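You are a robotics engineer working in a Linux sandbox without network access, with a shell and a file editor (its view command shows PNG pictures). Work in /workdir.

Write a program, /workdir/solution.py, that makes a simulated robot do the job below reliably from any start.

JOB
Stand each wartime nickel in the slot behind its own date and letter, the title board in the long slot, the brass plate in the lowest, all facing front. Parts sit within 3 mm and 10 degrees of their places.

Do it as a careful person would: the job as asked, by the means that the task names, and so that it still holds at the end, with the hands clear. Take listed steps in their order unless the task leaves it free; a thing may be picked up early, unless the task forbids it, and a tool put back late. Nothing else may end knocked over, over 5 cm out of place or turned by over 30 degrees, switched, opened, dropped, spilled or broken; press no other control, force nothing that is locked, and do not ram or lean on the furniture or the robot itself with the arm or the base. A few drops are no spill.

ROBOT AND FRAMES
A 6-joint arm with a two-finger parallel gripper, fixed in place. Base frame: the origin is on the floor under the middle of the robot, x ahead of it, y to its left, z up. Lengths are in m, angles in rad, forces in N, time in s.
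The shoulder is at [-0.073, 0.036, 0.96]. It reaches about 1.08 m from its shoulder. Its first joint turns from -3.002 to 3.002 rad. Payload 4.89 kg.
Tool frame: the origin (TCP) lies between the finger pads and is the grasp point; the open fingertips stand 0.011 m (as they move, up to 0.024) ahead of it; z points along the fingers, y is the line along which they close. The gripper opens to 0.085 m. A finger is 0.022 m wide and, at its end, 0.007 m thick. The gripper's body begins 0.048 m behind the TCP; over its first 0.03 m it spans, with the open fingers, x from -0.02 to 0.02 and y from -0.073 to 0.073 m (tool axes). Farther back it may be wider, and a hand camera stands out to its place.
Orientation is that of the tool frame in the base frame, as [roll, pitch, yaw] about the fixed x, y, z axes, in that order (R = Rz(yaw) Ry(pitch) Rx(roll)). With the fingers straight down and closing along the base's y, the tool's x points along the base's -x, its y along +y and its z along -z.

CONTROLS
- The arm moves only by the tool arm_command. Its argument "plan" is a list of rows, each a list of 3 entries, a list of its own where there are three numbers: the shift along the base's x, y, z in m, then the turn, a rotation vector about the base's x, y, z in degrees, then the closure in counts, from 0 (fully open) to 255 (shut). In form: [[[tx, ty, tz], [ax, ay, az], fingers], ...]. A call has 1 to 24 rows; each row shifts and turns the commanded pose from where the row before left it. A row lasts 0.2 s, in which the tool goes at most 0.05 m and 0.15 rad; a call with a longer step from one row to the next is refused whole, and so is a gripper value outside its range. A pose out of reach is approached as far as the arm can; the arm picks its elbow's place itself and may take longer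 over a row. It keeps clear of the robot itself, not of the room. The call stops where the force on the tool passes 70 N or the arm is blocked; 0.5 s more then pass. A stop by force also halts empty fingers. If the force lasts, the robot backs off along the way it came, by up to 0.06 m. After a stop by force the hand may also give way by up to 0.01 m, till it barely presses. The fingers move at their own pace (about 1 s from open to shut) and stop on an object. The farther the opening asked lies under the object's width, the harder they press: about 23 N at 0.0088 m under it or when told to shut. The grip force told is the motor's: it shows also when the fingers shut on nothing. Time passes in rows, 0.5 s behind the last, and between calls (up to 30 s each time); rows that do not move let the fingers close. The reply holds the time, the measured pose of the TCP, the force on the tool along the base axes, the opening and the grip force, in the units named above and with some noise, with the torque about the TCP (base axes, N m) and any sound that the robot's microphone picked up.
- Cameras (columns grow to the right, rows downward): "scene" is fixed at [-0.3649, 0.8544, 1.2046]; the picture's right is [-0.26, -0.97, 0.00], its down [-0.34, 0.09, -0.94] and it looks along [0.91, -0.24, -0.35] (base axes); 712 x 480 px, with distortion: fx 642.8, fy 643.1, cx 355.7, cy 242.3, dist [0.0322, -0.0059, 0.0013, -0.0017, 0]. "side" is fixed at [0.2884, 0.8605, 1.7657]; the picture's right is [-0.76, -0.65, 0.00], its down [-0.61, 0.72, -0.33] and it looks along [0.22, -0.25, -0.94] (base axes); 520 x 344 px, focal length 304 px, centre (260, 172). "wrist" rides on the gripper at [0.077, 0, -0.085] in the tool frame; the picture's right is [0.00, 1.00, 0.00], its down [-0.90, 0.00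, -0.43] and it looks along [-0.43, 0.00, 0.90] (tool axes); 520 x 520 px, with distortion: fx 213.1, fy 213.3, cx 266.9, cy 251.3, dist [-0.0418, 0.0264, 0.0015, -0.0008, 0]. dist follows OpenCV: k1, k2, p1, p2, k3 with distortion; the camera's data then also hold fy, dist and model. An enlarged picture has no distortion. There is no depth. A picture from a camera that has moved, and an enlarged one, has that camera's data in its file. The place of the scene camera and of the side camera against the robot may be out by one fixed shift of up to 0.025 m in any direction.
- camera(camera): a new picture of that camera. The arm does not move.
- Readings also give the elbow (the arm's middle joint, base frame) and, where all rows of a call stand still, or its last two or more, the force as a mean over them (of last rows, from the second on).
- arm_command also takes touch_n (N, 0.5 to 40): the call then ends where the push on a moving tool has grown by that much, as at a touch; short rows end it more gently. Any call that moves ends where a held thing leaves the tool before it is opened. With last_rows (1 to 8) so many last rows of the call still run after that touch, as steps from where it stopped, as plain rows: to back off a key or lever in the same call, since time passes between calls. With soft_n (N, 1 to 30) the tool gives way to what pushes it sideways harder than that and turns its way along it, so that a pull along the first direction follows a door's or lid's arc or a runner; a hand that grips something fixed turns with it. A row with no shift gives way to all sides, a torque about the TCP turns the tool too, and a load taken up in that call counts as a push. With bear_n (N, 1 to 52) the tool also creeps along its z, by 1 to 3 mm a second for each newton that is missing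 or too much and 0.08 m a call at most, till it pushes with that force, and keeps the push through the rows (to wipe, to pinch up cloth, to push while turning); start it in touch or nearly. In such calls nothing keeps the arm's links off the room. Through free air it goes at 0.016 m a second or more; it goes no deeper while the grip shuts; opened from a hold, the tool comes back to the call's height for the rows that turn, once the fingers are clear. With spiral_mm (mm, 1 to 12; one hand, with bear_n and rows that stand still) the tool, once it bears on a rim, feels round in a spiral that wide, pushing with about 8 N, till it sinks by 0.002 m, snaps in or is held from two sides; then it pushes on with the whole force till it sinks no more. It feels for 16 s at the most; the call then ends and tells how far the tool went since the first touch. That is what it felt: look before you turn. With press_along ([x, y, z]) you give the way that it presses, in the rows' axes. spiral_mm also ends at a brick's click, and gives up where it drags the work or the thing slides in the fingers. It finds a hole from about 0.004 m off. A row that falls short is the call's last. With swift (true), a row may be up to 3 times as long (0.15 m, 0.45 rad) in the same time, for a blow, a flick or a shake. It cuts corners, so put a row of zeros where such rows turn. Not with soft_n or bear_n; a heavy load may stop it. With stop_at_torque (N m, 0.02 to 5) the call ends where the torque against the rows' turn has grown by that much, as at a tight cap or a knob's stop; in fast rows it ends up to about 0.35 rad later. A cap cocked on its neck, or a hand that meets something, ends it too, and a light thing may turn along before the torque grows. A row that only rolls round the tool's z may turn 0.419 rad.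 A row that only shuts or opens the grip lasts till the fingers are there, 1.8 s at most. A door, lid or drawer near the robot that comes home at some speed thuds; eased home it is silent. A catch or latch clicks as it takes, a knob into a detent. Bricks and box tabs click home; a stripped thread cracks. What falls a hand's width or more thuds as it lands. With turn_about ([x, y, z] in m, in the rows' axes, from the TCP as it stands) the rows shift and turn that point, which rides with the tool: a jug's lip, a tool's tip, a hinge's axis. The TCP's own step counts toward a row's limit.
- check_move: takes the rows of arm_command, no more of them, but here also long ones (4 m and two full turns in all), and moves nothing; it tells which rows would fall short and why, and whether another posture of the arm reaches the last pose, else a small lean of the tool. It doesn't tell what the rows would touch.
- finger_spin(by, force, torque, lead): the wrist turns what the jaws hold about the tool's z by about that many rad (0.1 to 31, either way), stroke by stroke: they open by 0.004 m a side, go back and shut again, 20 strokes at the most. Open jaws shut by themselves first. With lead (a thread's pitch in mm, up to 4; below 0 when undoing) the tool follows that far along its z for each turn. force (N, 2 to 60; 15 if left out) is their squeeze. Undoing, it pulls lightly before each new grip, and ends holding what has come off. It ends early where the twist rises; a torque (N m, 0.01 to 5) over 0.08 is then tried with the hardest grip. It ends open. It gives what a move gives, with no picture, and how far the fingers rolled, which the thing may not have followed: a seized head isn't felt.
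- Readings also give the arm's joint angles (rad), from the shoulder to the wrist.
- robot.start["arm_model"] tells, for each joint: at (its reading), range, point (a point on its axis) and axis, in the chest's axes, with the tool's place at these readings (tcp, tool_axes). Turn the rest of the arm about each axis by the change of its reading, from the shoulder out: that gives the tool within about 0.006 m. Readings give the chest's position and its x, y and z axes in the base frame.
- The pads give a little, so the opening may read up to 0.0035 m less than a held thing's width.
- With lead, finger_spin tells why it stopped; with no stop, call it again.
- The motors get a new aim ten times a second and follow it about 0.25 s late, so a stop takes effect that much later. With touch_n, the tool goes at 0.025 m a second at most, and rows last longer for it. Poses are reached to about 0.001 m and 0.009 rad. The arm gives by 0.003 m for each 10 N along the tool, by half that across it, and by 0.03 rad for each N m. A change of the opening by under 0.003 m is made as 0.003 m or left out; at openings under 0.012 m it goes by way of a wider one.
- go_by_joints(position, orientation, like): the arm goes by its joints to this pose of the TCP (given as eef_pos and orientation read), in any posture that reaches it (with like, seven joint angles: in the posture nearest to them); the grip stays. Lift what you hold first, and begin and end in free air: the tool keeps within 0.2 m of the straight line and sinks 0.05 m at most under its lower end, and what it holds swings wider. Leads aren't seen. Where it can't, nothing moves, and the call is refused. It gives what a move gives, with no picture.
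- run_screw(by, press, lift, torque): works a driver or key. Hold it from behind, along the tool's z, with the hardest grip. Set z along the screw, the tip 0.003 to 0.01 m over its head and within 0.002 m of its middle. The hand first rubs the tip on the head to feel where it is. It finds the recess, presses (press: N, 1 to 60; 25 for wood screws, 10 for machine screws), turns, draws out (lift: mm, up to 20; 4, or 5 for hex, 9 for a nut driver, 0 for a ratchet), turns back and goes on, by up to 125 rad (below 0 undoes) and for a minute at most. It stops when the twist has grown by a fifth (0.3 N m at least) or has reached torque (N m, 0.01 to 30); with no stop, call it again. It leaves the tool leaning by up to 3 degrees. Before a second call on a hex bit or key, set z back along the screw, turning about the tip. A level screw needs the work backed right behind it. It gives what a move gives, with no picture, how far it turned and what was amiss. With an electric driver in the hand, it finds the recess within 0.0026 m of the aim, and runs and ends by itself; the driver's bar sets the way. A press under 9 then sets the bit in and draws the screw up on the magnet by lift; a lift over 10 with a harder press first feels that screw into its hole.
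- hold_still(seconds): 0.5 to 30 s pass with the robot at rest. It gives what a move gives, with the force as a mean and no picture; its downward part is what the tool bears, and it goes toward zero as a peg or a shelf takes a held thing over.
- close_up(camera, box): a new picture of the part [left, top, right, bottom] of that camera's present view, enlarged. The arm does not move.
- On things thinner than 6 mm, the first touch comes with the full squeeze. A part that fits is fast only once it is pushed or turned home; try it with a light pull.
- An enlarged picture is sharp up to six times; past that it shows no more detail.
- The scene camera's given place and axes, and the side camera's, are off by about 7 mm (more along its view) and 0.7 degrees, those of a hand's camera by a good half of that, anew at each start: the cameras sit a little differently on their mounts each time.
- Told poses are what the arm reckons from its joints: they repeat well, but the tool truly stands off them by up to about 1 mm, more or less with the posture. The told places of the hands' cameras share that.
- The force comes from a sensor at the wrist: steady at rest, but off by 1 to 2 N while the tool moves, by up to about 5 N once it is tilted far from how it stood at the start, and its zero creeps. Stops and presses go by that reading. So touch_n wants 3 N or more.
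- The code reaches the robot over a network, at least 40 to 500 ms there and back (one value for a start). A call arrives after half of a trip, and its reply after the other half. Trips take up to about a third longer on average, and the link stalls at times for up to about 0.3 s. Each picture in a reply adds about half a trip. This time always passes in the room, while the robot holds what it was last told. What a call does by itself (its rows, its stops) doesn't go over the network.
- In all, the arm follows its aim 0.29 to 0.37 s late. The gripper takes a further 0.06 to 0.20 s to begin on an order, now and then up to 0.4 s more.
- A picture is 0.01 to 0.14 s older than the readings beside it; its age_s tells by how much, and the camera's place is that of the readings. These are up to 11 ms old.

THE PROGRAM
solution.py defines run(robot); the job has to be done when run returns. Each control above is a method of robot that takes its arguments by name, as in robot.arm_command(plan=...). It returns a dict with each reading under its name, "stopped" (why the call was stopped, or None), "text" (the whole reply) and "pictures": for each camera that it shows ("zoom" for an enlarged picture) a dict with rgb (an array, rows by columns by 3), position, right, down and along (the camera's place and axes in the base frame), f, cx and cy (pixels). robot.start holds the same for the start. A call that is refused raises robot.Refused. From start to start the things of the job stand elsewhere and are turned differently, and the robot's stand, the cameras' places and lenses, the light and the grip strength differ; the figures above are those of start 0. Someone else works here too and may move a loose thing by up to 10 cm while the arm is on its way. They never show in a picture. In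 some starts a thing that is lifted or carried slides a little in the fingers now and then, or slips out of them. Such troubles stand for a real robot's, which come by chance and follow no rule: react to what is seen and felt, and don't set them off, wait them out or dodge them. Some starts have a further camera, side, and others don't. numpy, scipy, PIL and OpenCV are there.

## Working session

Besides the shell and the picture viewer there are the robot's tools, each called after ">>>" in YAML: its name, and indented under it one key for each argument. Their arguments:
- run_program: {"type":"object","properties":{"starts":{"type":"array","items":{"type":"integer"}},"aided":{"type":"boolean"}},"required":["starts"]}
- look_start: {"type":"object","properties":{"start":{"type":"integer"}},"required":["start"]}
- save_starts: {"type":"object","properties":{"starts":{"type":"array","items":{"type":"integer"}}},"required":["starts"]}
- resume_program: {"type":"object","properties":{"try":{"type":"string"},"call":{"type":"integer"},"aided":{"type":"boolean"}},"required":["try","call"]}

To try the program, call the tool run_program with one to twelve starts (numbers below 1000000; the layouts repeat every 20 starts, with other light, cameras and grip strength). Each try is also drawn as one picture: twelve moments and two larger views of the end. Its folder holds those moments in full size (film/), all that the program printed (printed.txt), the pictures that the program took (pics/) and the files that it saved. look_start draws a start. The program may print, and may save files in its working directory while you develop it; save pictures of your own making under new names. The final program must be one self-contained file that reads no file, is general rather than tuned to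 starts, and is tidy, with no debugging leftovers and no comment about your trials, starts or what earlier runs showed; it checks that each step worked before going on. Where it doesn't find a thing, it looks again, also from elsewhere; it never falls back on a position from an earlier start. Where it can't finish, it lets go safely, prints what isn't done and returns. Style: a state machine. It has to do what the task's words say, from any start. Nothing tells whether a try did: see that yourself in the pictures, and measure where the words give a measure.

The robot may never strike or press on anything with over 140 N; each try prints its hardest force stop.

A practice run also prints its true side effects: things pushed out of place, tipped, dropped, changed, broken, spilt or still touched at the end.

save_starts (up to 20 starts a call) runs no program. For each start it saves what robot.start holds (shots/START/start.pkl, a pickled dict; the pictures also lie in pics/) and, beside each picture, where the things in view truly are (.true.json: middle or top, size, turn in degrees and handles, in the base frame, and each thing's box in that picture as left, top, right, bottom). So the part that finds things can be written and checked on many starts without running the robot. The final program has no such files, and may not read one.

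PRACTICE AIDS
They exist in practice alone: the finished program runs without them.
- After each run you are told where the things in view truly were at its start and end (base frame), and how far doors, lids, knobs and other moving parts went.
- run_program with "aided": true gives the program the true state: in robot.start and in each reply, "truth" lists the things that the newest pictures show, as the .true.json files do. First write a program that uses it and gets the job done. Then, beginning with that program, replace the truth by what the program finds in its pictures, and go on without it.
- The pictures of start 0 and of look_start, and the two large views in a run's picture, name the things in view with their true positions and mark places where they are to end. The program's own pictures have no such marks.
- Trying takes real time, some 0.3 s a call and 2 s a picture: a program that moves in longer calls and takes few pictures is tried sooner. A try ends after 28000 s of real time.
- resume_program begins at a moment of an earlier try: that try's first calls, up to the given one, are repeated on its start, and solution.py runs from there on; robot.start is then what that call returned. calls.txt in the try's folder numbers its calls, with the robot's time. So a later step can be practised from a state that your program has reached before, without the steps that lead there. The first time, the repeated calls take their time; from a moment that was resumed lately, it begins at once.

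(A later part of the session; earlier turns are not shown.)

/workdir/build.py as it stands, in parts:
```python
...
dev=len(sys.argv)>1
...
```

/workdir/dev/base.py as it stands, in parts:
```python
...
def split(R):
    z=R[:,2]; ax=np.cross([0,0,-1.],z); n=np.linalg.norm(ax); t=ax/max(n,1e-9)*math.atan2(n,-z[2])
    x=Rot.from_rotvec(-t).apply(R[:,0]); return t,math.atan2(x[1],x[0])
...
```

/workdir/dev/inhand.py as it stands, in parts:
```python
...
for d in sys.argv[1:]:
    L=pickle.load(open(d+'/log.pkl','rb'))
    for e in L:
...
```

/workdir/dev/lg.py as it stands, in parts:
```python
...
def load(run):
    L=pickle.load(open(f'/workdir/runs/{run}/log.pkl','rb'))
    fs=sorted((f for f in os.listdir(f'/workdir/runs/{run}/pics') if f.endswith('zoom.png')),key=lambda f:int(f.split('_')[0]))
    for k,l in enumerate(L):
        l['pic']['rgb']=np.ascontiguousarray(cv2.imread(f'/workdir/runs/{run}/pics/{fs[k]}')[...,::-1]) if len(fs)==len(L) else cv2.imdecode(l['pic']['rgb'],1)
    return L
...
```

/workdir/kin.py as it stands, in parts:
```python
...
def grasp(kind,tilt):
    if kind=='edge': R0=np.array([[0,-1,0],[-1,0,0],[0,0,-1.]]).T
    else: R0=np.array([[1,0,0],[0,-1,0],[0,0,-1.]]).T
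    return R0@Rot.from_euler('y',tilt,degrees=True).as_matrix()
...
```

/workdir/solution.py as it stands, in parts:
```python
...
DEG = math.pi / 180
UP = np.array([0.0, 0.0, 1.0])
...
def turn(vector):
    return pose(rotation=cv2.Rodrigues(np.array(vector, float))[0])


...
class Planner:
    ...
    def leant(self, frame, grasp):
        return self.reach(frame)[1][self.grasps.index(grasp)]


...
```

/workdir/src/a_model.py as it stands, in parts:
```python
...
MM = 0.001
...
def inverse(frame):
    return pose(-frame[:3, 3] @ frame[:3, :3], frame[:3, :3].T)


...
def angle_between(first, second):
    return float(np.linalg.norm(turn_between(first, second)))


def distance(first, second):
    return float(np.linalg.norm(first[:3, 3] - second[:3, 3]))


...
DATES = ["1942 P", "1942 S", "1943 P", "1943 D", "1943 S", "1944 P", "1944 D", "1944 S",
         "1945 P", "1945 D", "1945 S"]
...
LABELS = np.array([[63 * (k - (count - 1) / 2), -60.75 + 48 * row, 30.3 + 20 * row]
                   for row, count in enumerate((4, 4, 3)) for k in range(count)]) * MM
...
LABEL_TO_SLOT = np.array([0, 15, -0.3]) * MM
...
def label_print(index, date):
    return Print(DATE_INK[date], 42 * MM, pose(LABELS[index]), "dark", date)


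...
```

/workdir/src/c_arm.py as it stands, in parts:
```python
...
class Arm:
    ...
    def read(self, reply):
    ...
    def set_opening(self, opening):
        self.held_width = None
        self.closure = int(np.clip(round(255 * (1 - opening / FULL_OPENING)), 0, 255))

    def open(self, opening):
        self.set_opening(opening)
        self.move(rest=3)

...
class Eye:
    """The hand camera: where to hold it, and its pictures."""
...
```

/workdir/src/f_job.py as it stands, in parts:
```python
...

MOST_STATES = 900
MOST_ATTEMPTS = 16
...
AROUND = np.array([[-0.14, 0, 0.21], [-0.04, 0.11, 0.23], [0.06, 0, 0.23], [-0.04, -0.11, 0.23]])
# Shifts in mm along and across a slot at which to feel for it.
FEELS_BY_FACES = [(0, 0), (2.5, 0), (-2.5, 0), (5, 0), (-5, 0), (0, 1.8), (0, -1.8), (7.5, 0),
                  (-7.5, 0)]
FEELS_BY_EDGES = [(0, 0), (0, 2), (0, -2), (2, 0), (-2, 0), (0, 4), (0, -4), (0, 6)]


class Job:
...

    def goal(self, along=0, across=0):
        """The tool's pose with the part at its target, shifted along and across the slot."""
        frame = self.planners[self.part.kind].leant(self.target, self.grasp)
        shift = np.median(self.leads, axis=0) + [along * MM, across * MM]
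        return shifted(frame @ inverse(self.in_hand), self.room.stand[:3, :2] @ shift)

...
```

```bash
cd /workdir && ls dev | tr '\n' ' '; grep -l "_first" dev/*.py; cat dev/inject5.py; for r in runs/0{20,21,22,23,24,25,26,27,28,29,31,33}_start*; do [ -f $r/dev.txt ] && awk -v r=$r '/\] take .* C cost/{c=1;next} /\] take /{c=0} c&&/^    push/&&!p{print r, $0; p=1} /\] take /{p=0} /\] (feel_about|put_back|verify)/&&c{print r, "   ->", $0; if($0~/put_back|verify/){c=0;p=0}}' $r/dev.txt; done | cut -c1-120 | awk '{ $1=substr($1,6); print}' | cut -c1-100 | head -150
```

```text
b1.py b2.py b3.py b4.py b5.py b6.py b7.py b8.py base.py cmp7.py col.py col2.py cover.py drops.py ed.py expo.py expo2.py faces.pkl fallen.pkl fallen.py fit1.py geo.py glyph1.py glyph2.py glyph3.py heights.py heights2.py inhand.py inject.py inject2.py inject3.py inject4.py inject5.py instand.py labels.pkl last.py lastlog.py lay.py laytab.py lg.py misread.py mj.py mkplate.py p1.py p2.py p3.py pl.py plates.pkl q1.py q2.py q3.py q4.py q5.py r7.sh rect1.py rect2.py search_b.pkl search_h.pkl search_t.pkl seed.py sheet.txt sm.py t1.py t126.py t126b.py t2.py t318.py t8.py t9.py tl.py tr.py van.py vis.py why.py x15.npy dev/drops.py
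dev/heights.py
dev/heights2.py
dev/inject.py
dev/inject2.py
dev/inject3.py
dev/inject4.py
dev/inject5.py
dev/seed.py
dev/vis.py
def _first(job):
    room, arm, spy = job.room, job.arm, job.robot; real = spy.r.arm_command; st = dict(left=None, done=[])
    rng = np.random.default_rng(int(spy.start["pictures"]["scene"]["rgb"].astype(float).mean() * 1000)); victims = [DATES[k] for k in rng.permutation(11)[:4]]
    lift0 = job.lift
    def lift():
        p = job.part; st["left"] = None
        if p.name in victims and p.name not in st["done"]:
            st["done"].append(p.name); st["left"] = int(rng.integers(7, 30))
        return lift0()
    job.lift = lift
    def arm_command(**kw):
        if st["left"] is None or job.in_hand is None or spy.state not in ("lift", "sight_slot", "insert") or "bear_n" in kw: return spy.__getattr__("arm_command")(**kw)
        rows = kw["plan"]; moving = [i for i, r in enumerate(rows) if np.abs(r[0]).sum() + np.abs(r[1]).sum() / 100 > .003]
        if st["left"] >= len(moving): st["left"] -= len(moving); return spy.__getattr__("arm_command")(**kw)
        k = moving[st["left"]]; st["left"] = None; c = max(arm.closure - 60, 0); k0 = max(k - 2, 0)
        rep = spy.__getattr__("arm_command")(plan=rows[:k0] + [[r[0], r[1], c] for r in rows[k0:k + 2]])
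        arm.held_width = None; arm.closure = c; arm.read(rep); arm.aim = arm.tool
        dbg("    INJECT drop", job.part.name, spy.state, (inverse(room.stand) @ arm.tool)[:3, 3] * 1000); raise Slipped
    spy.arm_command = arm_command
    return job.find_stand
020_start125 push 7N gap 0.0 at[-1. -1.8 0.6] rot[ 1.5 -0. -0.4] [-2.7, 1.8, 9.0] [-0.19, 0.06, -0.2
020_start125 -> [472-474 t1223 c0.2] verify 1944 D
020_start125 push 7N gap 3.2 at[ 3.2 1.3 -0.4] rot[-0.1 0.3 0.3] [-3.0, 2.8, 6.7] [-0.45, 0.05, -0.1
020_start125 -> [534-545 t1406 c0.1] feel_about title board
020_start125 -> [548-556 t1433 c0.6] verify title board
020_start128 push 7N gap 23.9 at[24. -0.3 0. ] rot[-0.1 0. 0.3] [0.2, 0.2, 7.2] [-0.01, 0.04, 0.0]
020_start128 -> [347-391 t875 c0.3] feel_about title board
020_start128 -> [394-400 t890 c0.8] verify title board
020_start129 push 7N gap 3.1 at[ 3.1 -0.3 -1. ] rot[ 0.2 0.4 -0.4] [-0.7, 0.0, 8.4] [-0.11, 0.16, -0
020_start129 -> [394-398 t854 c0.7] verify title board
020_start133 push 7N gap -16.5 at[16.5 0.1 -0.2] rot[-0.5 -0.2 -0. ] [1.5, -0.8, 1.1] [-0.11, 0.0, 0
020_start133 -> [371-379 t800 c0.0] put_back title board
020_start133 push 7N gap 2.5 at[-2.6 -1.3 0.1] rot[ 0.1 0.9 -0.6] [-0.5, -1.1, 6.4] [0.09, 0.02, 0.0
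020_start133 -> [413-418 t888 c0.7] verify title board
020_start135 push 7N gap 0.6 at[ 0.5 -0.4 0.7] rot[ 0.4 -0. -0.4] [-0.1, 0.6, 8.2] [-0.11, 0.0, 0.02
020_start135 -> [270-272 t586 c0.4] verify 1943 D
029_start416 push 7N gap 8.2 at[-9. -1.3 0.3] rot[-0.3 0.3 2.1] [-2.2, 0.4, 6.0] [0.04, -0.16, -0.09
029_start416 -> [80-100 t247 c0.2] feel_about 1945 D
029_start416 -> [103-107 t258 c0.7] verify 1945 D
031_start430 push 7N gap -0.9 at[ 0. -0.8 -0.8] rot[-0.3 0.1 0.1] [-0.7, -0.1, 7.3] [-0.09, -0.12, 0
031_start430 -> [80-83 t228 c0.3] verify 1945 D
031_start430 push 7N gap -0.1 at[0.6 0.2 0.1] rot[-0.3 0.1 0.3] [-1.1, -0.3, 7.2] [-0.14, 0.01, -0.0
031_start430 -> [132-135 t346 c0.3] verify 1945 P
031_start431 push 7N gap -0.1 at[-0.4 -1.2 -0.6] rot[-0.2 0.7 -1.3] [0.8, -1.6, 5.0] [0.1, 0.09, 0.0
031_start431 -> [133-137 t372 c0.6] verify 1945 P
031_start433 push 7N gap -1.5 at[-1.1 0.3 -0.1] rot[-0.8 -0. 1.3] [0.2, 0.9, 8.1] [-0.11, -0.07, -0.
031_start433 -> [150-154 t391 c0.5] verify 1942 P
031_start433 push 7N gap -1.8 at[-0.5 0.5 -1.5] rot[-0.9 -0.3 0.2] [1.1, -3.3, 3.8] [0.62, 0.45, 0.0
031_start433 -> [349-352 t877 c0.3] verify 1945 P
031_start433 push 7N gap -3.0 at[ 0.5 -0.7 -2.8] rot[0.6 0.7 0.3] [2.3, 1.9, 6.2] [-0.16, -0.06, -0.
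031_start433 -> [400-403 t1000 c0.2] verify 1943 D
031_start433 push 7N gap -0.8 at[-0. 0.5 -0.8] rot[ 0.2 0.4 -0.1] [0.6, 0.8, 6.7] [-0.23, -0.02, -0.
031_start433 -> [526-528 t1284 c0.2] verify 1944 S
031_start434 push 7N gap 6.7 at[-0.5 -1.1 6.9] rot[ 0.8 -0.3 0.1] [0.9, -1.5, 5.1] [0.08, 0.07, 0.13
031_start434 -> [286-289 t681 c0.4] verify 1943 S
031_start434 push 7N gap -0.8 at[-0.1 0.9 -0.2] rot[-1.2 0.4 1.7] [-1.8, -4.4, 6.2] [0.05, 0.1, 0.14
031_start434 -> [518-525 t1243 c0.5] verify 1945 S
031_start435 push 7N gap 6.5 at[6.7 0.7 0.4] rot[-0.6 -0.2 0.5] [-1.7, -3.3, 4.2] [0.46, -0.32, 0.15
031_start435 -> [980-1076 t2613 c0.7] feel_about 1943 D
031_start435 -> [1076-1084 t2638 c0.0] put_back 1943 D
031_start435 push 7N gap 6.5 at[6.7 0.7 0.2] rot[-0.2 0.1 0.5] [-2.1, -3.4, 6.5] [0.48, -0.28, 0.16]
031_start435 -> [1127-1134 t2772 c0.5] verify 1943 D
031_start436 push 7N gap 13.1 at[13.2 -1.2 -0.1] rot[ 0.1 -0.3 -0.4] [-0.5, 0.4, 4.7] [0.3, -0.22, 0
031_start436 -> [894-978 t2248 c0.6] feel_about 1943 D
031_start436 -> [978-984 t2264 c0.0] put_back 1943 D
031_start436 push 7N gap -0.4 at[ 0.2 -1.9 0.1] rot[-0. -0.1 -1.7] [-0.6, 1.3, 3.9] [0.15, -0.26, 0.
031_start436 -> [1014-1020 t2363 c0.6] verify 1943 D
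031_start437 push 7N gap 7.5 at[0.6 0.4 7.9] rot[-1. 0.5 0.6] [-1.0, 1.1, 4.7] [0.06, -0.03, 0.0]
031_start437 -> [82-98 t257 c0.1] feel_about 1945 D
031_start437 -> [101-107 t280 c0.7] verify 1945 D
031_start439 push 7N gap -0.3 at[ 0.7 -2.2 0.8] rot[ 0.8 0. -2.6] [0.4, 2.1, 4.7] [-0.15, 0.04, 0.01
031_start439 -> [292-296 t619 c0.6] verify 1943 D
031_start439 push 7N gap 7.3 at[-7.6 -1.2 -0.1] rot[ 0.8 -0.5 0.8] [-1.6, 0.6, 6.2] [0.06, -0.03, -0
031_start439 -> [475-572 t1144 c0.6] feel_about 1944 S
031_start439 -> [572-579 t1162 c0.0] put_back 1944 S
031_start439 push 7N gap -1.8 at[-0.7 -0.9 -1.6] rot[ 0.4 -0.2 -0.4] [0.6, 0.3, 5.0] [0.02, -0.06, -
031_start439 -> [641-643 t1309 c0.2] verify 1944 S
031_start440 push 7N gap 6.2 at[-0.2 0.9 6.5] rot[ 0.8 0.4 -0. ] [-1.4, 0.7, 6.8] [0.12, 0.02, -0.25
031_start440 -> [1513-1515 t3422 c0.3] verify 1943 D
031_start441 push 7N gap -0.1 at[ 0.1 -0.7 0.3] rot[ 1.3 -0.7 -0.1] [-2.6, -1.5, 4.1] [0.28, -0.37, 
031_start441 -> [316-318 t715 c0.4] verify 1943 S
031_start441 push 7N gap 0.1 at[ 0.3 -0.7 0.5] rot[ 0.5 -0.2 -0.5] [-2.1, -2.2, 5.2] [0.46, -0.31, -
031_start441 -> [485-489 t1082 c0.4] verify 1942 P
033_start434 push 7N gap -1.3 at[-0.1 0.3 -1.1] rot[ 0.7 -0.6 -0.1] [1.0, -2.8, 7.1] [0.05, 0.06, 0.
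033_start434 -> [312-315 t676 c0.3] verify 1943 S
033_start434 push 7N gap -1.1 at[-0.2 -0. -0.8] rot[ 0.8 -0.2 -0.1] [1.5, -2.1, 7.1] [0.16, -0.05, 0
033_start434 -> [372-376 t827 c0.2] verify 1943 P
033_start442 push 7N gap 6.5 at[0. 0.4 6.9] rot[-1.1 0.3 0.5] [1.4, 0.6, 5.9] [0.03, -0.02, 0.03]
033_start442 -> [449-548 t1174 c0.6] feel_about 1944 S
033_start442 -> [548-555 t1197 c0.0] put_back 1944 S
033_start442 push 7N gap 7.3 at[7.7 0.8 0.7] rot[ 0.2 -1.2 1.1] [-1.4, -1.2, 6.3] [-0.04, -0.03, -0.
033_start442 -> [587-692 t1476 c0.6] feel_about 1944 S
033_start442 -> [692-700 t1502 c0.0] put_back 1944 S
033_start443 push 7N gap -1.3 at[ 0.3 1.2 -1.1] rot[ 0.6 0.6 -0.1] [0.3, 0.0, 4.1] [-0.12, -0.12, -0
033_start443 -> [321-323 t751 c0.2] verify 1943 D
033_start446 push 7N gap -0.4 at[ 0.7 -1.2 -0.3] rot[-0.3 -0.4 -0.2] [-1.0, -0.6, 6.5] [0.18, 0.22, 
033_start446 -> [417-419 t988 c0.3] verify 1943 D
033_start447 push 7N gap -0.1 at[-0.5 -1.4 0.3] rot[ 1. 0.2 -0.1] [-2.5, -1.9, 9.3] [-0.07, 0.08, -0
033_start447 -> [1154-1156 t2865 c0.2] verify 1945 S
033_start448 push 7N gap 9.9 at[-10.3 -0.6 -0.3] rot[-0.4 -1.1 1.1] [-1.0, 1.6, 5.4] [-0.02, -0.21, 
033_start448 -> [95-187 t425 c0.7] feel_about 1945 D
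033_start448 -> [187-195 t449 c0.0] put_back 1945 D
033_start448 push 7N gap 7.8 at[-7.9 -1. 0.3] rot[ 0.7 -0.6 0.4] [-1.1, 2.5, 5.8] [0.1, -0.1, -0.21]
033_start448 -> [237-314 t711 c0.6] feel_about 1945 D
033_start448 -> [314-322 t735 c0.0] put_back 1945 D
033_start448 push 7N gap 9.0 at[-9.2 0.3 -0.6] rot[ 0. -1.2 0.7] [-0.9, 1.7, 5.6] [-0.04, -0.25, -0.
033_start448 -> [366-447 t997 c0.5] feel_about 1945 D
033_start448 -> [447-456 t1024 c0.0] put_back 1945 D
033_start448 push 7N gap 0.5 at[-0.7 -0.6 0.6] rot[ 0.1 -0.5 0.5] [-0.8, 1.7, 4.8] [-0.1, -0.21, -0.
033_start448 -> [489-493 t1118 c0.7] verify 1945 D
033_start450 push 7N gap -1.3 at[ 0.4 -1.4 -0.8] rot[-2.3 0.4 -0.2] [0.6, -0.7, 7.3] [0.08, 0.13, 0.
033_start450 -> [420-422 t972 c0.2] verify 1943 S
033_start451 push 7N gap 8.2 at[-8.5 -0.4 0.8] rot[-0.9 0.3 -0.8] [1.2, -1.3, 7.3] [-0.02, -0.09, 0.
033_start451 -> [315-406 t913 c0.5] feel_about 1942 S
033_start451 -> [406-414 t936 c0.0] put_back 1942 S
033_start451 push 7N gap 8.0 at[-8.2 -0.6 1. ] rot[-0.3 -0.1 -0.7] [1.7, -1.9, 6.4] [0.02, -0.04, -0
033_start451 -> [453-460 t1044 c0.6] verify 1942 S
033_start451 push 7N gap -0.9 at[-0.4 -0.1 -0.8] rot[ 0.5 -0.3 0.1] [0.5, -0.9, 5.3] [0.1, -0.03, -0
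033_start451 -> [779-782 t1738 c0.2] verify 1944 D
033_start452 push 7N gap 6.2 at[ 6.7 0.7 -0.1] rot[-0.5 0.2 1.2] [-2.0, 0.0, 5.9] [0.07, -0.28, -0.2
033_start452 -> [132-143 t337 c0.1] feel_about 1945 P
033_start452 -> [146-151 t352 c0.4] verify 1945 P
033_start452 push 7N gap -0.5 at[-0.1 0.4 0. ] rot[ 1.4 -0.3 0.3] [-2.0, 0.5, 4.1] [0.05, -0.34, -0.
033_start452 -> [364-366 t828 c0.2] verify 1945 S
033_start452 push 7N gap -0.7 at[-0. 0.3 -0.5] rot[ 0.6 -0.3 -0.3] [-1.8, 2.3, 6.4] [-0.01, -0.3, -0
033_start452 -> [523-525 t1194 c0.1] verify 1944 P
033_start452 push 7N gap 7.3 at[-7.5 0.2 0.6] rot[0.5 0.5 0.6] [-0.8, -0.2, 6.4] [-0.11, -0.24, -0.2
033_start452 -> [589-690 t1519 c0.7] feel_about 1944 D
033_start452 -> [690-698 t1542 c0.0] put_back 1944 D
033_start452 push 7N gap 7.0 at[-7.5 0. 0.1] rot[ 1.1 -0.3 1.5] [-2.4, 0.5, 5.1] [0.06, -0.21, -0.28
033_start452 -> [734-830 t1809 c0.5] feel_about 1944 D
033_start452 -> [830-838 t1833 c0.0] put_back 1944 D
033_start452 push 7N gap 7.7 at[-7.9 -0.1 -0.3] rot[0.2 0.2 0.6] [-1.7, 1.1, 5.9] [-0.07, -0.21, -0.
033_start452 -> [881-969 t2093 c0.5] feel_about 1944 D
033_start452 -> [969-977 t2117 c0.0] put_back 1944 D
033_start452 push 7N gap 7.2 at[-7.7 -0.3 0.1] rot[ 1. -0.1 1.4] [-2.2, 0.7, 4.9] [-0.05, -0.28, -0.
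033_start452 -> [1017-1032 t2244 c0.1] feel_about 1944 D
033_start452 -> [1035-1039 t2255 c0.4] verify 1944 D
```

```bash
cd /workdir && cat build.py && cat > dev/mkresume.py <<'E'
"""python3 dev/mkresume.py runs/033_start448:78 ... -> dev/resume.py (picks the state whose tool pose matches robot.start)"""
import sys,pickle,base64,numpy as np
S=[]
for a in sys.argv[1:]:
    d,n=a.split(':'); L=pickle.load(open(d+'/log.pkl','rb'))
    e=[e for e in L if e['n']==int(n)][0]
    def pl(v):
        if isinstance(v,np.ndarray): return v.tolist()
        if isinstance(v,dict): return {k:pl(x) for k,x in v.items()}
        if isinstance(v,np.generic): return v.item()
        return v
    S.append(pl({k:e[k] for k in e if k not in('pic','truth')}))
open('dev/resume.py','w').write('_STATES = '+repr(S)+'''
def _first(job):
    room, arm = job.room, job.arm
    e = min(_STATES, key=lambda e: distance(np.array(e["tool"]), arm.tool)); A = lambda v: np.array(v) if isinstance(v, list) else v
    room.stand, room.table, job.eye.mount = A(e["stand"]), e["table"], A(e["mount"])
    for p in room.parts:
        for k, v in e["parts"][p.name].items(): setattr(p, k, A(v))
    room.labels = [label_print(k, min(DATES, key=lambda d: np.linalg.norm(room.named[d].mouth - LABELS[k] - LABEL_TO_SLOT))) for k in range(11)]
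    job.part, job.in_hand = room.named[e["part"]], A(e["in_hand"])
    job.grasp = min(job.planners[job.part.kind].grasps, key=lambda g: distance(inverse(g.tool), job.in_hand) + angle_between(inverse(g.tool), job.in_hand))
    job.source = job.part.last @ inverse(job.in_hand)
    arm.set_opening(job.grasp.width - 12 * MM); arm.held_width = arm.opening
    job.choose = lambda: None
    return job.sight_slot
''')
E
python3 - <<'E'
import re
for r in ["033_start442","033_start448","033_start451","033_start452","031_start435","031_start439","031_start436"]:
    L=open(f"/workdir/runs/{r}/dev.txt").read().split("\n")
    c=False
    for l in L:
        if "] take" in l: c=" C cost" in l; first=True
        if c and "] sight_slot" in l and first: print(r,l[:60]); first=False
        if c and ("put_back" in l or "verify" in l): print("      ",l[:50])
E
sed -n 70,80p runs/033_start448/calls.txt
```

```text
import sys,glob,textwrap
dev=len(sys.argv)>1
src=''.join(open(f).read() for f in sorted(glob.glob('/workdir/src/*.py')) if dev or 'zz_' not in f)
src=src.replace('@SHEET@','\n'.join(textwrap.wrap(open('/workdir/dev/sheet.txt').read(),100)))
if len(sys.argv)>2: src+='\n'+open(sys.argv[2]).read()
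open('/workdir/solution.py','w').write(src)
033_start442 [244-244 t526 c1.1] sight_slot 1943 P  err[-0.4  0.3  0.3] y
033_start442 [429-431 t952 c1.6] sight_slot 1944 S  err[-0.4  0.7  0.3] y
       [548-555 t1197 c0.0] put_back 1944 S 
033_start442 [570-573 t1252 c1.6] sight_slot 1944 S  err[-0.5  0.6  0.3] 
       [692-700 t1502 c0.0] put_back 1944 S 
033_start442 [723-723 t1558 c1.7] sight_slot 1944 S  err[-0.7  0.7  0.2] 
033_start448 [76-78 t210 c1.1] sight_slot 1945 D  err[-0.4  1.2  0.6] yaw
       [187-195 t449 c0.0] put_back 1945 D 
033_start448 [215-217 t515 c1.0] sight_slot 1945 D  err[-0.3  1.   0.7] y
       [314-322 t735 c0.0] put_back 1945 D 
033_start448 [344-346 t796 c1.0] sight_slot 1945 D  err[-0.4  1.2  0.7] y
       [447-456 t1024 c0.0] put_back 1945 D 
033_start448 [476-478 t1088 c1.1] sight_slot 1945 D  err[-0.4  1.3  0.4] 
       [489-493 t1118 c0.7] verify 1945 D 
033_start451 [293-295 t712 c1.7] sight_slot 1942 S  err[1.5 0.3 0.6] yaw0
       [406-414 t936 c0.0] put_back 1942 S 
033_start451 [429-431 t985 c1.8] sight_slot 1942 S  err[ 0.4 -0.4  0.4] y
       [453-460 t1044 c0.6] verify 1942 S 
033_start451 [765-767 t1705 c1.7] sight_slot 1944 D  err[1.1 0.2 0.6] yaw
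       [779-782 t1738 c0.2] verify 1944 D 
033_start451 [1252-1252 t2796 c1.3] sight_slot 1944 S  err[1.3 0.  0.6] y
033_start452 [113-115 t273 c1.5] sight_slot 1945 P  err[-0.4 -1.7  0.5] y
       [146-151 t352 c0.4] verify 1945 P 
033_start452 [350-353 t803 c0.2] sight_slot 1945 S  err[-0.3 -1.6  0.4] y
       [364-366 t828 c0.2] verify 1945 S 
033_start452 [384-384 t871 c1.5] sight_slot 1943 S  err[-0.2 -1.7  0.3] y
033_start452 [411-411 t939 c1.5] sight_slot 1943 S  err[-0.2 -1.7  0.3] y
033_start452 [490-490 t1115 c1.4] sight_slot 1944 P  err[-0.3 -1.1  0.1] 
033_start452 [510-512 t1169 c0.2] sight_slot 1944 P  err[-0.3 -1.5  0. ] 
       [523-525 t1194 c0.1] verify 1944 P 
033_start452 [569-572 t1305 c2.0] sight_slot 1944 D  err[-0.2 -1.6  0.4] 
       [690-698 t1542 c0.0] put_back 1944 D 
033_start452 [715-718 t1603 c1.5] sight_slot 1944 D  err[-0.4 -1.8  0.5] 
       [830-838 t1833 c0.0] put_back 1944 D 
033_start452 [862-865 t1900 c1.4] sight_slot 1944 D  err[-0.4 -1.4  0.6] 
       [969-977 t2117 c0.0] put_back 1944 D 
033_start452 [999-1002 t2181 c1.5] sight_slot 1944 D  err[-0.4 -1.5  0.3]
       [1035-1039 t2255 c0.4] verify 1944 D 
031_start435 [53-53 t146 c1.6] sight_slot 1945 D  err[0.3 1.  0.3] yaw0.4
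031_start435 [965-968 t2401 c2.2] sight_slot 1943 D  err[0.2 1.  0.4] yaw
       [1076-1084 t2638 c0.0] put_back 1943 D 
031_start435 [1108-1111 t2713 c1.7] sight_slot 1943 D  err[0.4 1.3 0.5] y
       [1127-1134 t2772 c0.5] verify 1943 D 
031_start435 [1224-1224 t3008 c1.9] sight_slot 1944 S  err[0.3 1.3 0.2] y
031_start439 [278-280 t588 c2.2] sight_slot 1943 D  err[1.3 0.7 0.6] yaw0
       [292-296 t619 c0.6] verify 1943 D 
031_start439 [456-458 t944 c2.5] sight_slot 1944 S  err[1.2 0.7 0.7] yaw0
       [572-579 t1162 c0.0] put_back 1944 S 
031_start439 [601-601 t1204 c1.7] sight_slot 1944 S  err[1.2 0.6 0.7] yaw
031_start439 [628-630 t1284 c0.2] sight_slot 1944 S  err[1.5 0.6 0.8] yaw
       [641-643 t1309 c0.2] verify 1944 S 
031_start436 [872-874 t2050 c1.7] sight_slot 1943 D  err[-0.4 -0.4  1.1] 
       [978-984 t2264 c0.0] put_back 1943 D 
031_start436 [999-1002 t2321 c2.1] sight_slot 1943 D  err[-0.6 -0.3  0.8]
       [1014-1020 t2363 c0.6] verify 1943 D 
70 194.6 s arm_command
71 195.9 s arm_command
72 197.2 s arm_command
73 198.5 s arm_command
74 199.8 s arm_command
75 201.9 s arm_command
76 203.4 s arm_command
77 209.6 s arm_command
78 209.9 s close_up
79 213.2 s arm_command
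80 216.1 s arm_command
```

```bash
cd /workdir && python3 - <<'E'
p='src/f_job.py'
s=open(p).read()
def sub(a,b):
    global s
    assert s.count(a)==1,a
    s=s.replace(a,b)
sub('''# Shifts in mm along and across a slot at which to feel for it.
''','''# Shifts in mm along and across a slot at which to feel for it. A part that is held by its edges
# may sit askew, so it is also twisted by some degrees.
''')
sub('''FEELS_BY_EDGES = [(0, 0), (0, 2), (0, -2), (2, 0), (-2, 0), (0, 4), (0, -4), (0, 6)]
''','''FEELS_BY_EDGES = [(0, 0), (0, 0, 3), (0, 0, -3), (0, 2), (0, -2), (2, 0), (-2, 0), (0, 1.7, 3.5),
                  (0, 1.7, -3.5), (0, -1.7, 3.5), (0, -1.7, -3.5), (0, 4), (0, -4), (0, 6)]
''')
sub('''    def goal(self, along=0, across=0):
        """The tool's pose with the part at its target, shifted along and across the slot."""
        frame = self.planners[self.part.kind].leant(self.target, self.grasp)
''','''    def goal(self, along=0, across=0, twist=0):
        """The tool's pose with the part at its target, or so far off it."""
        frame = self.planners[self.part.kind].leant(self.target, self.grasp)
        frame[:3, :3] = turn(UP * twist * DEG)[:3, :3] @ frame[:3, :3]
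''')
open(p,'w').write(s)
E
python3 dev/mkresume.py runs/033_start448:78 runs/033_start448:217 runs/033_start448:346 runs/033_start442:431 runs/033_start442:573 runs/033_start451:295 runs/033_start452:115 runs/033_start452:572 runs/033_start452:718 runs/031_start439:458 runs/031_start436:874 runs/031_start435:968; python3 build.py dev dev/resume.py
```

```text
(no output)
```

>>> resume_program:
  try: "033_start448"
  call: 78
  aided: true

```text
start 448: the program crashed; ended at 210 s after 0 calls; force stops 0; side effects: wnd is still touched; picture: runs/035_start448/film.png
truly, at the start (base frame, m): stepped coin stand middle [0.568, 0.569, 0.795], turned -41.0 degrees; wartime nickel holder middle [0.726, 0.402, 0.793], turned -47.0 degrees; wartime nickel holder middle [0.305, 0.744, 0.793], turned -56.0 degrees; wartime nickel holder middle [0.731, 0.298, 0.793], turned -47.0 degrees; wartime nickel holder middle [0.315, 0.848, 0.793], turned -56.0 degrees; wartime nickel holder middle [0.405, 0.715, 0.793], turned -56.0 degrees; wartime nickel holder middle [0.78, 0.343, 0.793], turned -47.0 degrees; wartime nickel holder middle [0.26, 0.811, 0.793], turned -56.0 degrees; wartime nickel holder middle [0.677, 0.357, 0.793], turned -47.0 degrees; wartime nickel holder middle [0.785, 0.239, 0.793], turned -47.0 degrees; wartime nickel holder middle [0.35, 0.678, 0.793], turned -56.0 degrees; wartime nickel holder middle [0.36, 0.782, 0.793], turned -56.0 degrees; title board middle [0.831, 0.39, 0.81], turned -47.0 degrees; brass plate middle [0.418, 0.821, 0.782], turned -56.0 degrees; second nickel board middle [0.781, 0.344, 0.774], turned -47.0 degrees
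truly, at the end (base frame, m): stepped coin stand middle [0.568, 0.569, 0.795], turned -41.0 degrees; wartime nickel holder middle [0.726, 0.402, 0.793], turned -47.0 degrees; wartime nickel holder middle [0.305, 0.744, 0.793], turned -56.0 degrees; wartime nickel holder middle [0.731, 0.298, 0.793], turned -47.0 degrees; wartime nickel holder middle [0.315, 0.848, 0.793], turned -56.0 degrees; wartime nickel holder middle [0.403, 0.714, 0.793], turned -56.0 degrees; wartime nickel holder middle [0.78, 0.343, 0.793], turned -47.0 degrees; wartime nickel holder middle [0.26, 0.811, 0.793], turned -56.0 degrees; wartime nickel holder middle [0.677, 0.357, 0.793], turned -47.0 degrees; wartime nickel holder middle [0.785, 0.239, 0.793], turned -47.0 degrees; wartime nickel holder middle [0.599, 0.606, 0.914], turned -133.0 degrees; wartime nickel holder middle [0.36, 0.782, 0.793], turned -56.0 degrees; title board middle [0.831, 0.39, 0.81], turned -47.0 degrees; brass plate middle [0.418, 0.821, 0.782], turned -56.0 degrees; nickel middle [0.785, 0.771, 0.763], turned -35.0 degrees; nickel middle [0.742, 0.811, 0.763], turned -45.0 degrees
Traceback (most recent call last):
  File "solution.py", line 1997, in run
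    spy = _Spy(robot); job = Job(spy); spy.job = job; room = job.room
                             ~~~^^^^^
  File "solution.py", line 1448, in __init__
    self.eye = Eye(self.arm)
               ~~~^^^^^^^^^^
  File "solution.py", line 977, in __init__
    picture = arm.robot.start["pictures"]["wrist"]
              ~~~~~~~~~~~~~~~~~~~~~~~~~~~^^^^^^^^^
KeyError: 'wrist'
```

```bash
cd /workdir && python3 - <<'E'
p='dev/mkresume.py'
s=open(p).read()
s=s.replace("def _first(job):\n","""_E0 = Eye.__init__
def _E1(self, arm):
    arm.robot.start["pictures"].update(arm.robot.r.camera(camera="wrist")["pictures"]); _E0(self, arm)
Eye.__init__ = _E1
def _first(job):
""")
open(p,'w').write(s)
E
python3 dev/mkresume.py runs/033_start448:78 runs/033_start448:217 runs/033_start448:346 runs/033_start442:431 runs/033_start442:573 runs/033_start451:295 runs/033_start452:115 runs/033_start452:572 runs/033_start452:718 runs/031_start439:458 runs/031_start436:874 runs/031_start435:968; python3 build.py dev dev/resume.py
```

```text
(no output)
```

>>> resume_program:
  try: "033_start448"
  call: 78
  aided: true

```text
start 448: the program ran to its end; ended at 300 s after 44 calls; force stops 0; side effects: none; picture: runs/036_start448/film.png
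truly, at the start (base frame, m): stepped coin stand middle [0.568, 0.569, 0.795], turned -41.0 degrees; wartime nickel holder middle [0.726, 0.402, 0.793], turned -47.0 degrees; wartime nickel holder middle [0.305, 0.744, 0.793], turned -56.0 degrees; wartime nickel holder middle [0.731, 0.298, 0.793], turned -47.0 degrees; wartime nickel holder middle [0.315, 0.848, 0.793], turned -56.0 degrees; wartime nickel holder middle [0.405, 0.715, 0.793], turned -56.0 degrees; wartime nickel holder middle [0.78, 0.343, 0.793], turned -47.0 degrees; wartime nickel holder middle [0.26, 0.811, 0.793], turned -56.0 degrees; wartime nickel holder middle [0.677, 0.357, 0.793], turned -47.0 degrees; wartime nickel holder middle [0.785, 0.239, 0.793], turned -47.0 degrees; wartime nickel holder middle [0.35, 0.678, 0.793], turned -56.0 degrees; wartime nickel holder middle [0.36, 0.782, 0.793], turned -56.0 degrees; title board middle [0.831, 0.39, 0.81], turned -47.0 degrees; brass plate middle [0.418, 0.821, 0.782], turned -56.0 degrees; second nickel board middle [0.781, 0.344, 0.774], turned -47.0 degrees
truly, at the end (base frame, m): stepped coin stand middle [0.568, 0.569, 0.795], turned -41.0 degrees; wartime nickel holder middle [0.726, 0.402, 0.793], turned -47.0 degrees; wartime nickel holder middle [0.305, 0.744, 0.793], turned -56.0 degrees; wartime nickel holder middle [0.731, 0.298, 0.793], turned -47.0 degrees; wartime nickel holder middle [0.315, 0.848, 0.793], turned -56.0 degrees; wartime nickel holder middle [0.403, 0.714, 0.793], turned -56.0 degrees; wartime nickel holder middle [0.78, 0.343, 0.793], turned -47.0 degrees; wartime nickel holder middle [0.26, 0.811, 0.793], turned -56.0 degrees; wartime nickel holder middle [0.677, 0.357, 0.793], turned -47.0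 degrees; wartime nickel holder middle [0.785, 0.239, 0.793], turned -47.0 degrees; wartime nickel holder middle [0.601, 0.607, 0.846], turned -131.0 degrees; wartime nickel holder middle [0.36, 0.782, 0.793], turned -56.0 degrees; title board middle [0.831, 0.39, 0.81], turned -47.0 degrees; brass plate middle [0.418, 0.821, 0.782], turned -56.0 degrees; second nickel board middle [0.781, 0.344, 0.774], turned -47.0 degrees; nickel middle [0.848, 0.707, 0.763], turned -30.0 degrees
```

```bash
cd /workdir && cat $(ls -d runs/* | tail -1)/dev.txt | cut -c1-170
```

```text
[0-2 t214 c1.0] sight_slot 1945 D  err[-0.4  1.2  0.6] yaw0.4 tilt0/0 [568.4 570.2 760.6] -40.63
    push 7N gap 9.1 at[-9.8 -0.6 -0.1] rot[-0.2 -1.2  1.9] [-1.6, 1.3, 5.5] [-0.07, -0.22, -0.12]
[2-7 t228 c0.0] insert 1945 D 
[7-9 t232 c1.0] sight_slot 1945 D  err[-0.3  1.2  0.5] yaw0.4 tilt0/0 [568.5 570.1 760.5] -40.63
    push 7N gap 9.5 at[-10.1  -0.2   0.1] rot[ 0.1 -1.1  1.8] [-1.9, 1.1, 5.1] [-0.01, -0.24, -0.09]
[9-15 t247 c0.0] insert 1945 D 
    push 11N gap 10.5 at[-10.6  -6.8  -0.2] rot[ 0.1 -0.6  0.3] [-0.9, 1.4, 10.3] [-0.03, -0.38, -0.06]
    push 7N gap 8.5 at[-8.4 -2.   1.6] rot[ 0.8  0.8 -0.2] [-0.1, 2.0, 4.0] [0.15, -0.13, -0.2]
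    push 7N gap 9.8 at[-10.1   0.1  -0.4] rot[-2.8 -1.5  1. ] [-1.0, 1.5, 4.8] [-0.07, -0.25, -0.13]
    push 7N gap 1.2 at[-1.4 -1.6  1.4] rot[ 3.1 -0.6  0.6] [-1.2, 0.7, 6.2] [-0.06, -0.33, -0.14]
[15-36 t288 c0.1] feel_about 1945 D 
    noted 1945 D placed=False seen1 [ 0.8 -0.  -1.5] [ 0.1 89.9 -0.1] err[0.9 1.1 0.8] yaw95.1 tilt90/90
    noted 1945 D placed=False seen2 [ 1.1 -1.   1.3] [ 0.2 90.2  0.5] err[-2.2 -0.9  0.7] yaw-143.6 tilt90/90
[39-43 t300 c0.5] verify 1945 D 
[43-43 t300 c0.0] <lambda> 1945 D 
```

>>> resume_program:
  try: "033_start442"
  call: 431
  aided: true

```text
start 442: the program ran to its end; ended at 1057 s after 51 calls; force stops 0; side effects: none; picture: runs/037_start442/film.png
truly, at the start (base frame, m): stepped coin stand middle [0.535, 0.632, 0.795], turned -42.0 degrees; wartime nickel holder middle [0.722, 0.465, 0.793], turned -37.0 degrees; wartime nickel holder middle [0.31, 0.8, 0.793], turned -39.0 degrees; wartime nickel holder middle [0.746, 0.364, 0.793], turned -37.0 degrees; wartime nickel holder middle [0.29, 0.902, 0.793], turned -39.0 degrees; wartime nickel holder middle [0.414, 0.8, 0.793], turned -39.0 degrees; wartime nickel holder middle [0.786, 0.417, 0.793], turned -37.0 degrees; wartime nickel holder middle [0.249, 0.851, 0.793], turned -39.0 degrees; wartime nickel holder middle [0.682, 0.412, 0.793], turned -37.0 degrees; wartime nickel holder middle [0.81, 0.316, 0.793], turned -37.0 degrees; wartime nickel holder middle [0.372, 0.749, 0.793], turned -39.0 degrees; wartime nickel holder middle [0.352, 0.851, 0.793], turned -39.0 degrees; title board middle [0.828, 0.473, 0.81], turned -37.0 degrees; brass plate middle [0.397, 0.905, 0.782], turned -39.0 degrees
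truly, at the end (base frame, m): stepped coin stand middle [0.535, 0.632, 0.795], turned -42.0 degrees; wartime nickel holder middle [0.433, 0.661, 0.806], turned -42.0 degrees; wartime nickel holder middle [0.48, 0.62, 0.806], turned -42.0 degrees; wartime nickel holder middle [0.527, 0.577, 0.806], turned -42.0 degrees; wartime nickel holder middle [0.573, 0.535, 0.806], turned -42.0 degrees; wartime nickel holder middle [0.465, 0.697, 0.826], turned -42.0 degrees; wartime nickel holder middle [0.512, 0.655, 0.826], turned -42.0 degrees; wartime nickel holder middle [0.559, 0.612, 0.826], turned -42.0 degrees; wartime nickel holder middle [0.606, 0.57, 0.826], turned 137.0 degrees; wartime nickel holder middle [0.521, 0.711, 0.846], turned -42.0 degrees; wartime nickel holder middle [0.568, 0.669, 0.846], turned -42.0 degrees; wartime nickel holder middle [0.615, 0.627, 0.846], turned -42.0 degrees; title board middle [0.828, 0.473, 0.81], turned -37.0 degrees; brass plate middle [0.397, 0.905, 0.782], turned -39.0 degrees; nickel middle [0.785, 0.842, 0.763], turned -35.0 degrees; nickel middle [0.742, 0.881, 0.763], turned -45.0 degrees
truly, parts that move: scale tare button slides from 0 (shut) to 2 (open) mm: -0 at the start, -0 to -0 on the way, -0 at the end
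```

>>> resume_program:
  try: "033_start451"
  call: 295
  aided: true

```text
start 451: the program ran to its end; ended at 820 s after 49 calls; force stops 0; side effects: none; picture: runs/038_start451/film.png
truly, at the start (base frame, m): stepped coin stand middle [0.529, 0.64, 0.796], turned 61.0 degrees; wartime nickel holder middle [0.662, 0.493, 0.793], turned -47.0 degrees; wartime nickel holder middle [0.247, 0.791, 0.793], turned -43.0 degrees; wartime nickel holder middle [0.669, 0.39, 0.793], turned -47.0 degrees; wartime nickel holder middle [0.232, 0.893, 0.793], turned -43.0 degrees; wartime nickel holder middle [0.35, 0.785, 0.793], turned -43.0 degrees; wartime nickel holder middle [0.717, 0.435, 0.793], turned -47.0 degrees; wartime nickel holder middle [0.188, 0.845, 0.793], turned -43.0 degrees; wartime nickel holder middle [0.614, 0.448, 0.793], turned -47.0 degrees; wartime nickel holder middle [0.724, 0.331, 0.793], turned -47.0 degrees; wartime nickel holder middle [0.306, 0.737, 0.793], turned -43.0 degrees; wartime nickel holder middle [0.291, 0.839, 0.793], turned -43.0 degrees; title board middle [0.768, 0.483, 0.81], turned -47.0 degrees; brass plate middle [0.338, 0.891, 0.782], turned -43.0 degrees; first nickel board middle [0.293, 0.841, 0.768], turned -43.0 degrees
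truly, at the end (base frame, m): stepped coin stand middle [0.529, 0.64, 0.796], turned 61.0 degrees; wartime nickel holder middle [0.524, 0.535, 0.808], turned 61.0 degrees; wartime nickel holder middle [0.481, 0.559, 0.827], turned -27.0 degrees; wartime nickel holder middle [0.669, 0.39, 0.793], turned -47.0 degrees; wartime nickel holder middle [0.232, 0.893, 0.793], turned -43.0 degrees; wartime nickel holder middle [0.35, 0.785, 0.793], turned -42.0 degrees; wartime nickel holder middle [0.717, 0.435, 0.793], turned -47.0 degrees; wartime nickel holder middle [0.187, 0.845, 0.793], turned -43.0 degrees; wartime nickel holder middle [0.614, 0.448, 0.793], turned -47.0 degrees; wartime nickel holder middle [0.454, 0.61, 0.847], turned 61.0 degrees; wartime nickel holder middle [0.482, 0.666, 0.847], turned 61.0 degrees; wartime nickel holder middle [0.515, 0.72, 0.847], turned 61.0 degrees; title board middle [0.768, 0.483, 0.81], turned -47.0 degrees; brass plate middle [0.338, 0.891, 0.782], turned -43.0 degrees; first nickel board middle [0.292, 0.841, 0.768], turned -43.0 degrees; second nickel board middle [0.719, 0.436, 0.774], turned -47.0 degrees
```

>>> resume_program:
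  try: "033_start452"
  call: 572
  aided: true

```text
start 452: the program ran to its end; ended at 1337 s after 16 calls; force stops 0; side effects: none; picture: runs/039_start452/film.png
truly, at the start (base frame, m): stepped coin stand middle [0.485, 0.644, 0.795], turned -51.0 degrees; wartime nickel holder middle [0.655, 0.451, 0.793], turned -37.0 degrees; wartime nickel holder middle [0.248, 0.801, 0.793], turned -42.0 degrees; wartime nickel holder middle [0.678, 0.35, 0.793], turned -37.0 degrees; wartime nickel holder middle [0.232, 0.904, 0.793], turned -42.0 degrees; wartime nickel holder middle [0.352, 0.797, 0.793], turned -42.0 degrees; wartime nickel holder middle [0.718, 0.403, 0.793], turned -37.0 degrees; wartime nickel holder middle [0.188, 0.854, 0.793], turned -42.0 degrees; wartime nickel holder middle [0.615, 0.398, 0.793], turned -37.0 degrees; wartime nickel holder middle [0.742, 0.302, 0.793], turned -37.0 degrees; wartime nickel holder middle [0.308, 0.748, 0.793], turned -42.0 degrees; wartime nickel holder middle [0.292, 0.85, 0.793], turned -42.0 degrees; title board middle [0.761, 0.458, 0.81], turned -37.0 degrees; brass plate middle [0.339, 0.902, 0.782], turned -42.0 degrees
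truly, at the end (base frame, m): stepped coin stand middle [0.485, 0.644, 0.795], turned -51.0 degrees; wartime nickel holder middle [0.389, 0.687, 0.806], turned -51.0 degrees; wartime nickel holder middle [0.429, 0.639, 0.806], turned -51.0 degrees; wartime nickel holder middle [0.468, 0.59, 0.806], turned -51.0 degrees; wartime nickel holder middle [0.508, 0.541, 0.806], turned -51.0 degrees; wartime nickel holder middle [0.426, 0.718, 0.826], turned -51.0 degrees; wartime nickel holder middle [0.466, 0.669, 0.826], turned -51.0 degrees; wartime nickel holder middle [0.546, 0.571, 0.826], turned -141.0 degrees; wartime nickel holder middle [0.614, 0.397, 0.793], turned -37.0 degrees; wartime nickel holder middle [0.484, 0.724, 0.846], turned -51.0 degrees; wartime nickel holder middle [0.523, 0.675, 0.846], turned -51.0 degrees; wartime nickel holder middle [0.563, 0.626, 0.846], turned -52.0 degrees; title board middle [0.76, 0.457, 0.81], turned -37.0 degrees; brass plate middle [0.336, 0.9, 0.782], turned -42.0 degrees; second nickel board middle [0.719, 0.403, 0.774], turned -37.0 degrees; nickel middle [0.876, 0.656, 0.763], turned -35.0 degrees
```

>>> resume_program:
  try: "031_start439"
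  call: 458
  aided: true

```text
start 439: the program ran to its end; ended at 1036 s after 49 calls; force stops 0; side effects: none; picture: runs/040_start439/film.png
truly, at the start (base frame, m): stepped coin stand middle [0.542, 0.585, 0.795], turned -43.0 degrees; wartime nickel holder middle [0.691, 0.43, 0.793], turned -40.0 degrees; wartime nickel holder middle [0.25, 0.77, 0.793], turned -37.0 degrees; wartime nickel holder middle [0.71, 0.328, 0.793], turned -40.0 degrees; wartime nickel holder middle [0.226, 0.871, 0.793], turned -37.0 degrees; wartime nickel holder middle [0.354, 0.775, 0.793], turned -37.0 degrees; wartime nickel holder middle [0.752, 0.378, 0.793], turned -40.0 degrees; wartime nickel holder middle [0.186, 0.818, 0.793], turned -37.0 degrees; wartime nickel holder middle [0.649, 0.379, 0.793], turned -40.0 degrees; wartime nickel holder middle [0.771, 0.276, 0.793], turned -40.0 degrees; wartime nickel holder middle [0.314, 0.722, 0.793], turned -37.0 degrees; wartime nickel holder middle [0.29, 0.823, 0.793], turned -37.0 degrees; title board middle [0.798, 0.431, 0.81], turned -40.0 degrees; brass plate middle [0.332, 0.879, 0.782], turned -37.0 degrees; second nickel board middle [0.754, 0.379, 0.774], turned -40.0 degrees
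truly, at the end (base frame, m): stepped coin stand middle [0.542, 0.585, 0.795], turned -43.0 degrees; wartime nickel holder middle [0.441, 0.616, 0.806], turned -43.0 degrees; wartime nickel holder middle [0.487, 0.572, 0.806], turned -43.0 degrees; wartime nickel holder middle [0.534, 0.53, 0.806], turned -43.0 degrees; wartime nickel holder middle [0.579, 0.487, 0.806], turned -43.0 degrees; wartime nickel holder middle [0.474, 0.651, 0.826], turned -43.0 degrees; wartime nickel holder middle [0.52, 0.607, 0.826], turned -43.0 degrees; wartime nickel holder middle [0.566, 0.566, 0.826], turned -43.0 degrees; wartime nickel holder middle [0.613, 0.522, 0.826], turned -133.0 degrees; wartime nickel holder middle [0.53, 0.664, 0.846], turned -43.0 degrees; wartime nickel holder middle [0.576, 0.622, 0.846], turned -43.0 degrees; wartime nickel holder middle [0.624, 0.58, 0.846], turned -43.0 degrees; title board middle [0.797, 0.43, 0.81], turned -40.0 degrees; brass plate middle [0.332, 0.879, 0.782], turned -37.0 degrees; second nickel board middle [0.753, 0.378, 0.774], turned -40.0 degrees; nickel middle [0.911, 0.62, 0.763], turned -35.0 degrees
truly, parts that move: scale tare button slides from 0 (shut) to 2 (open) mm: -0 at the start, -0 to -0 on the way, -0 at the end
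```

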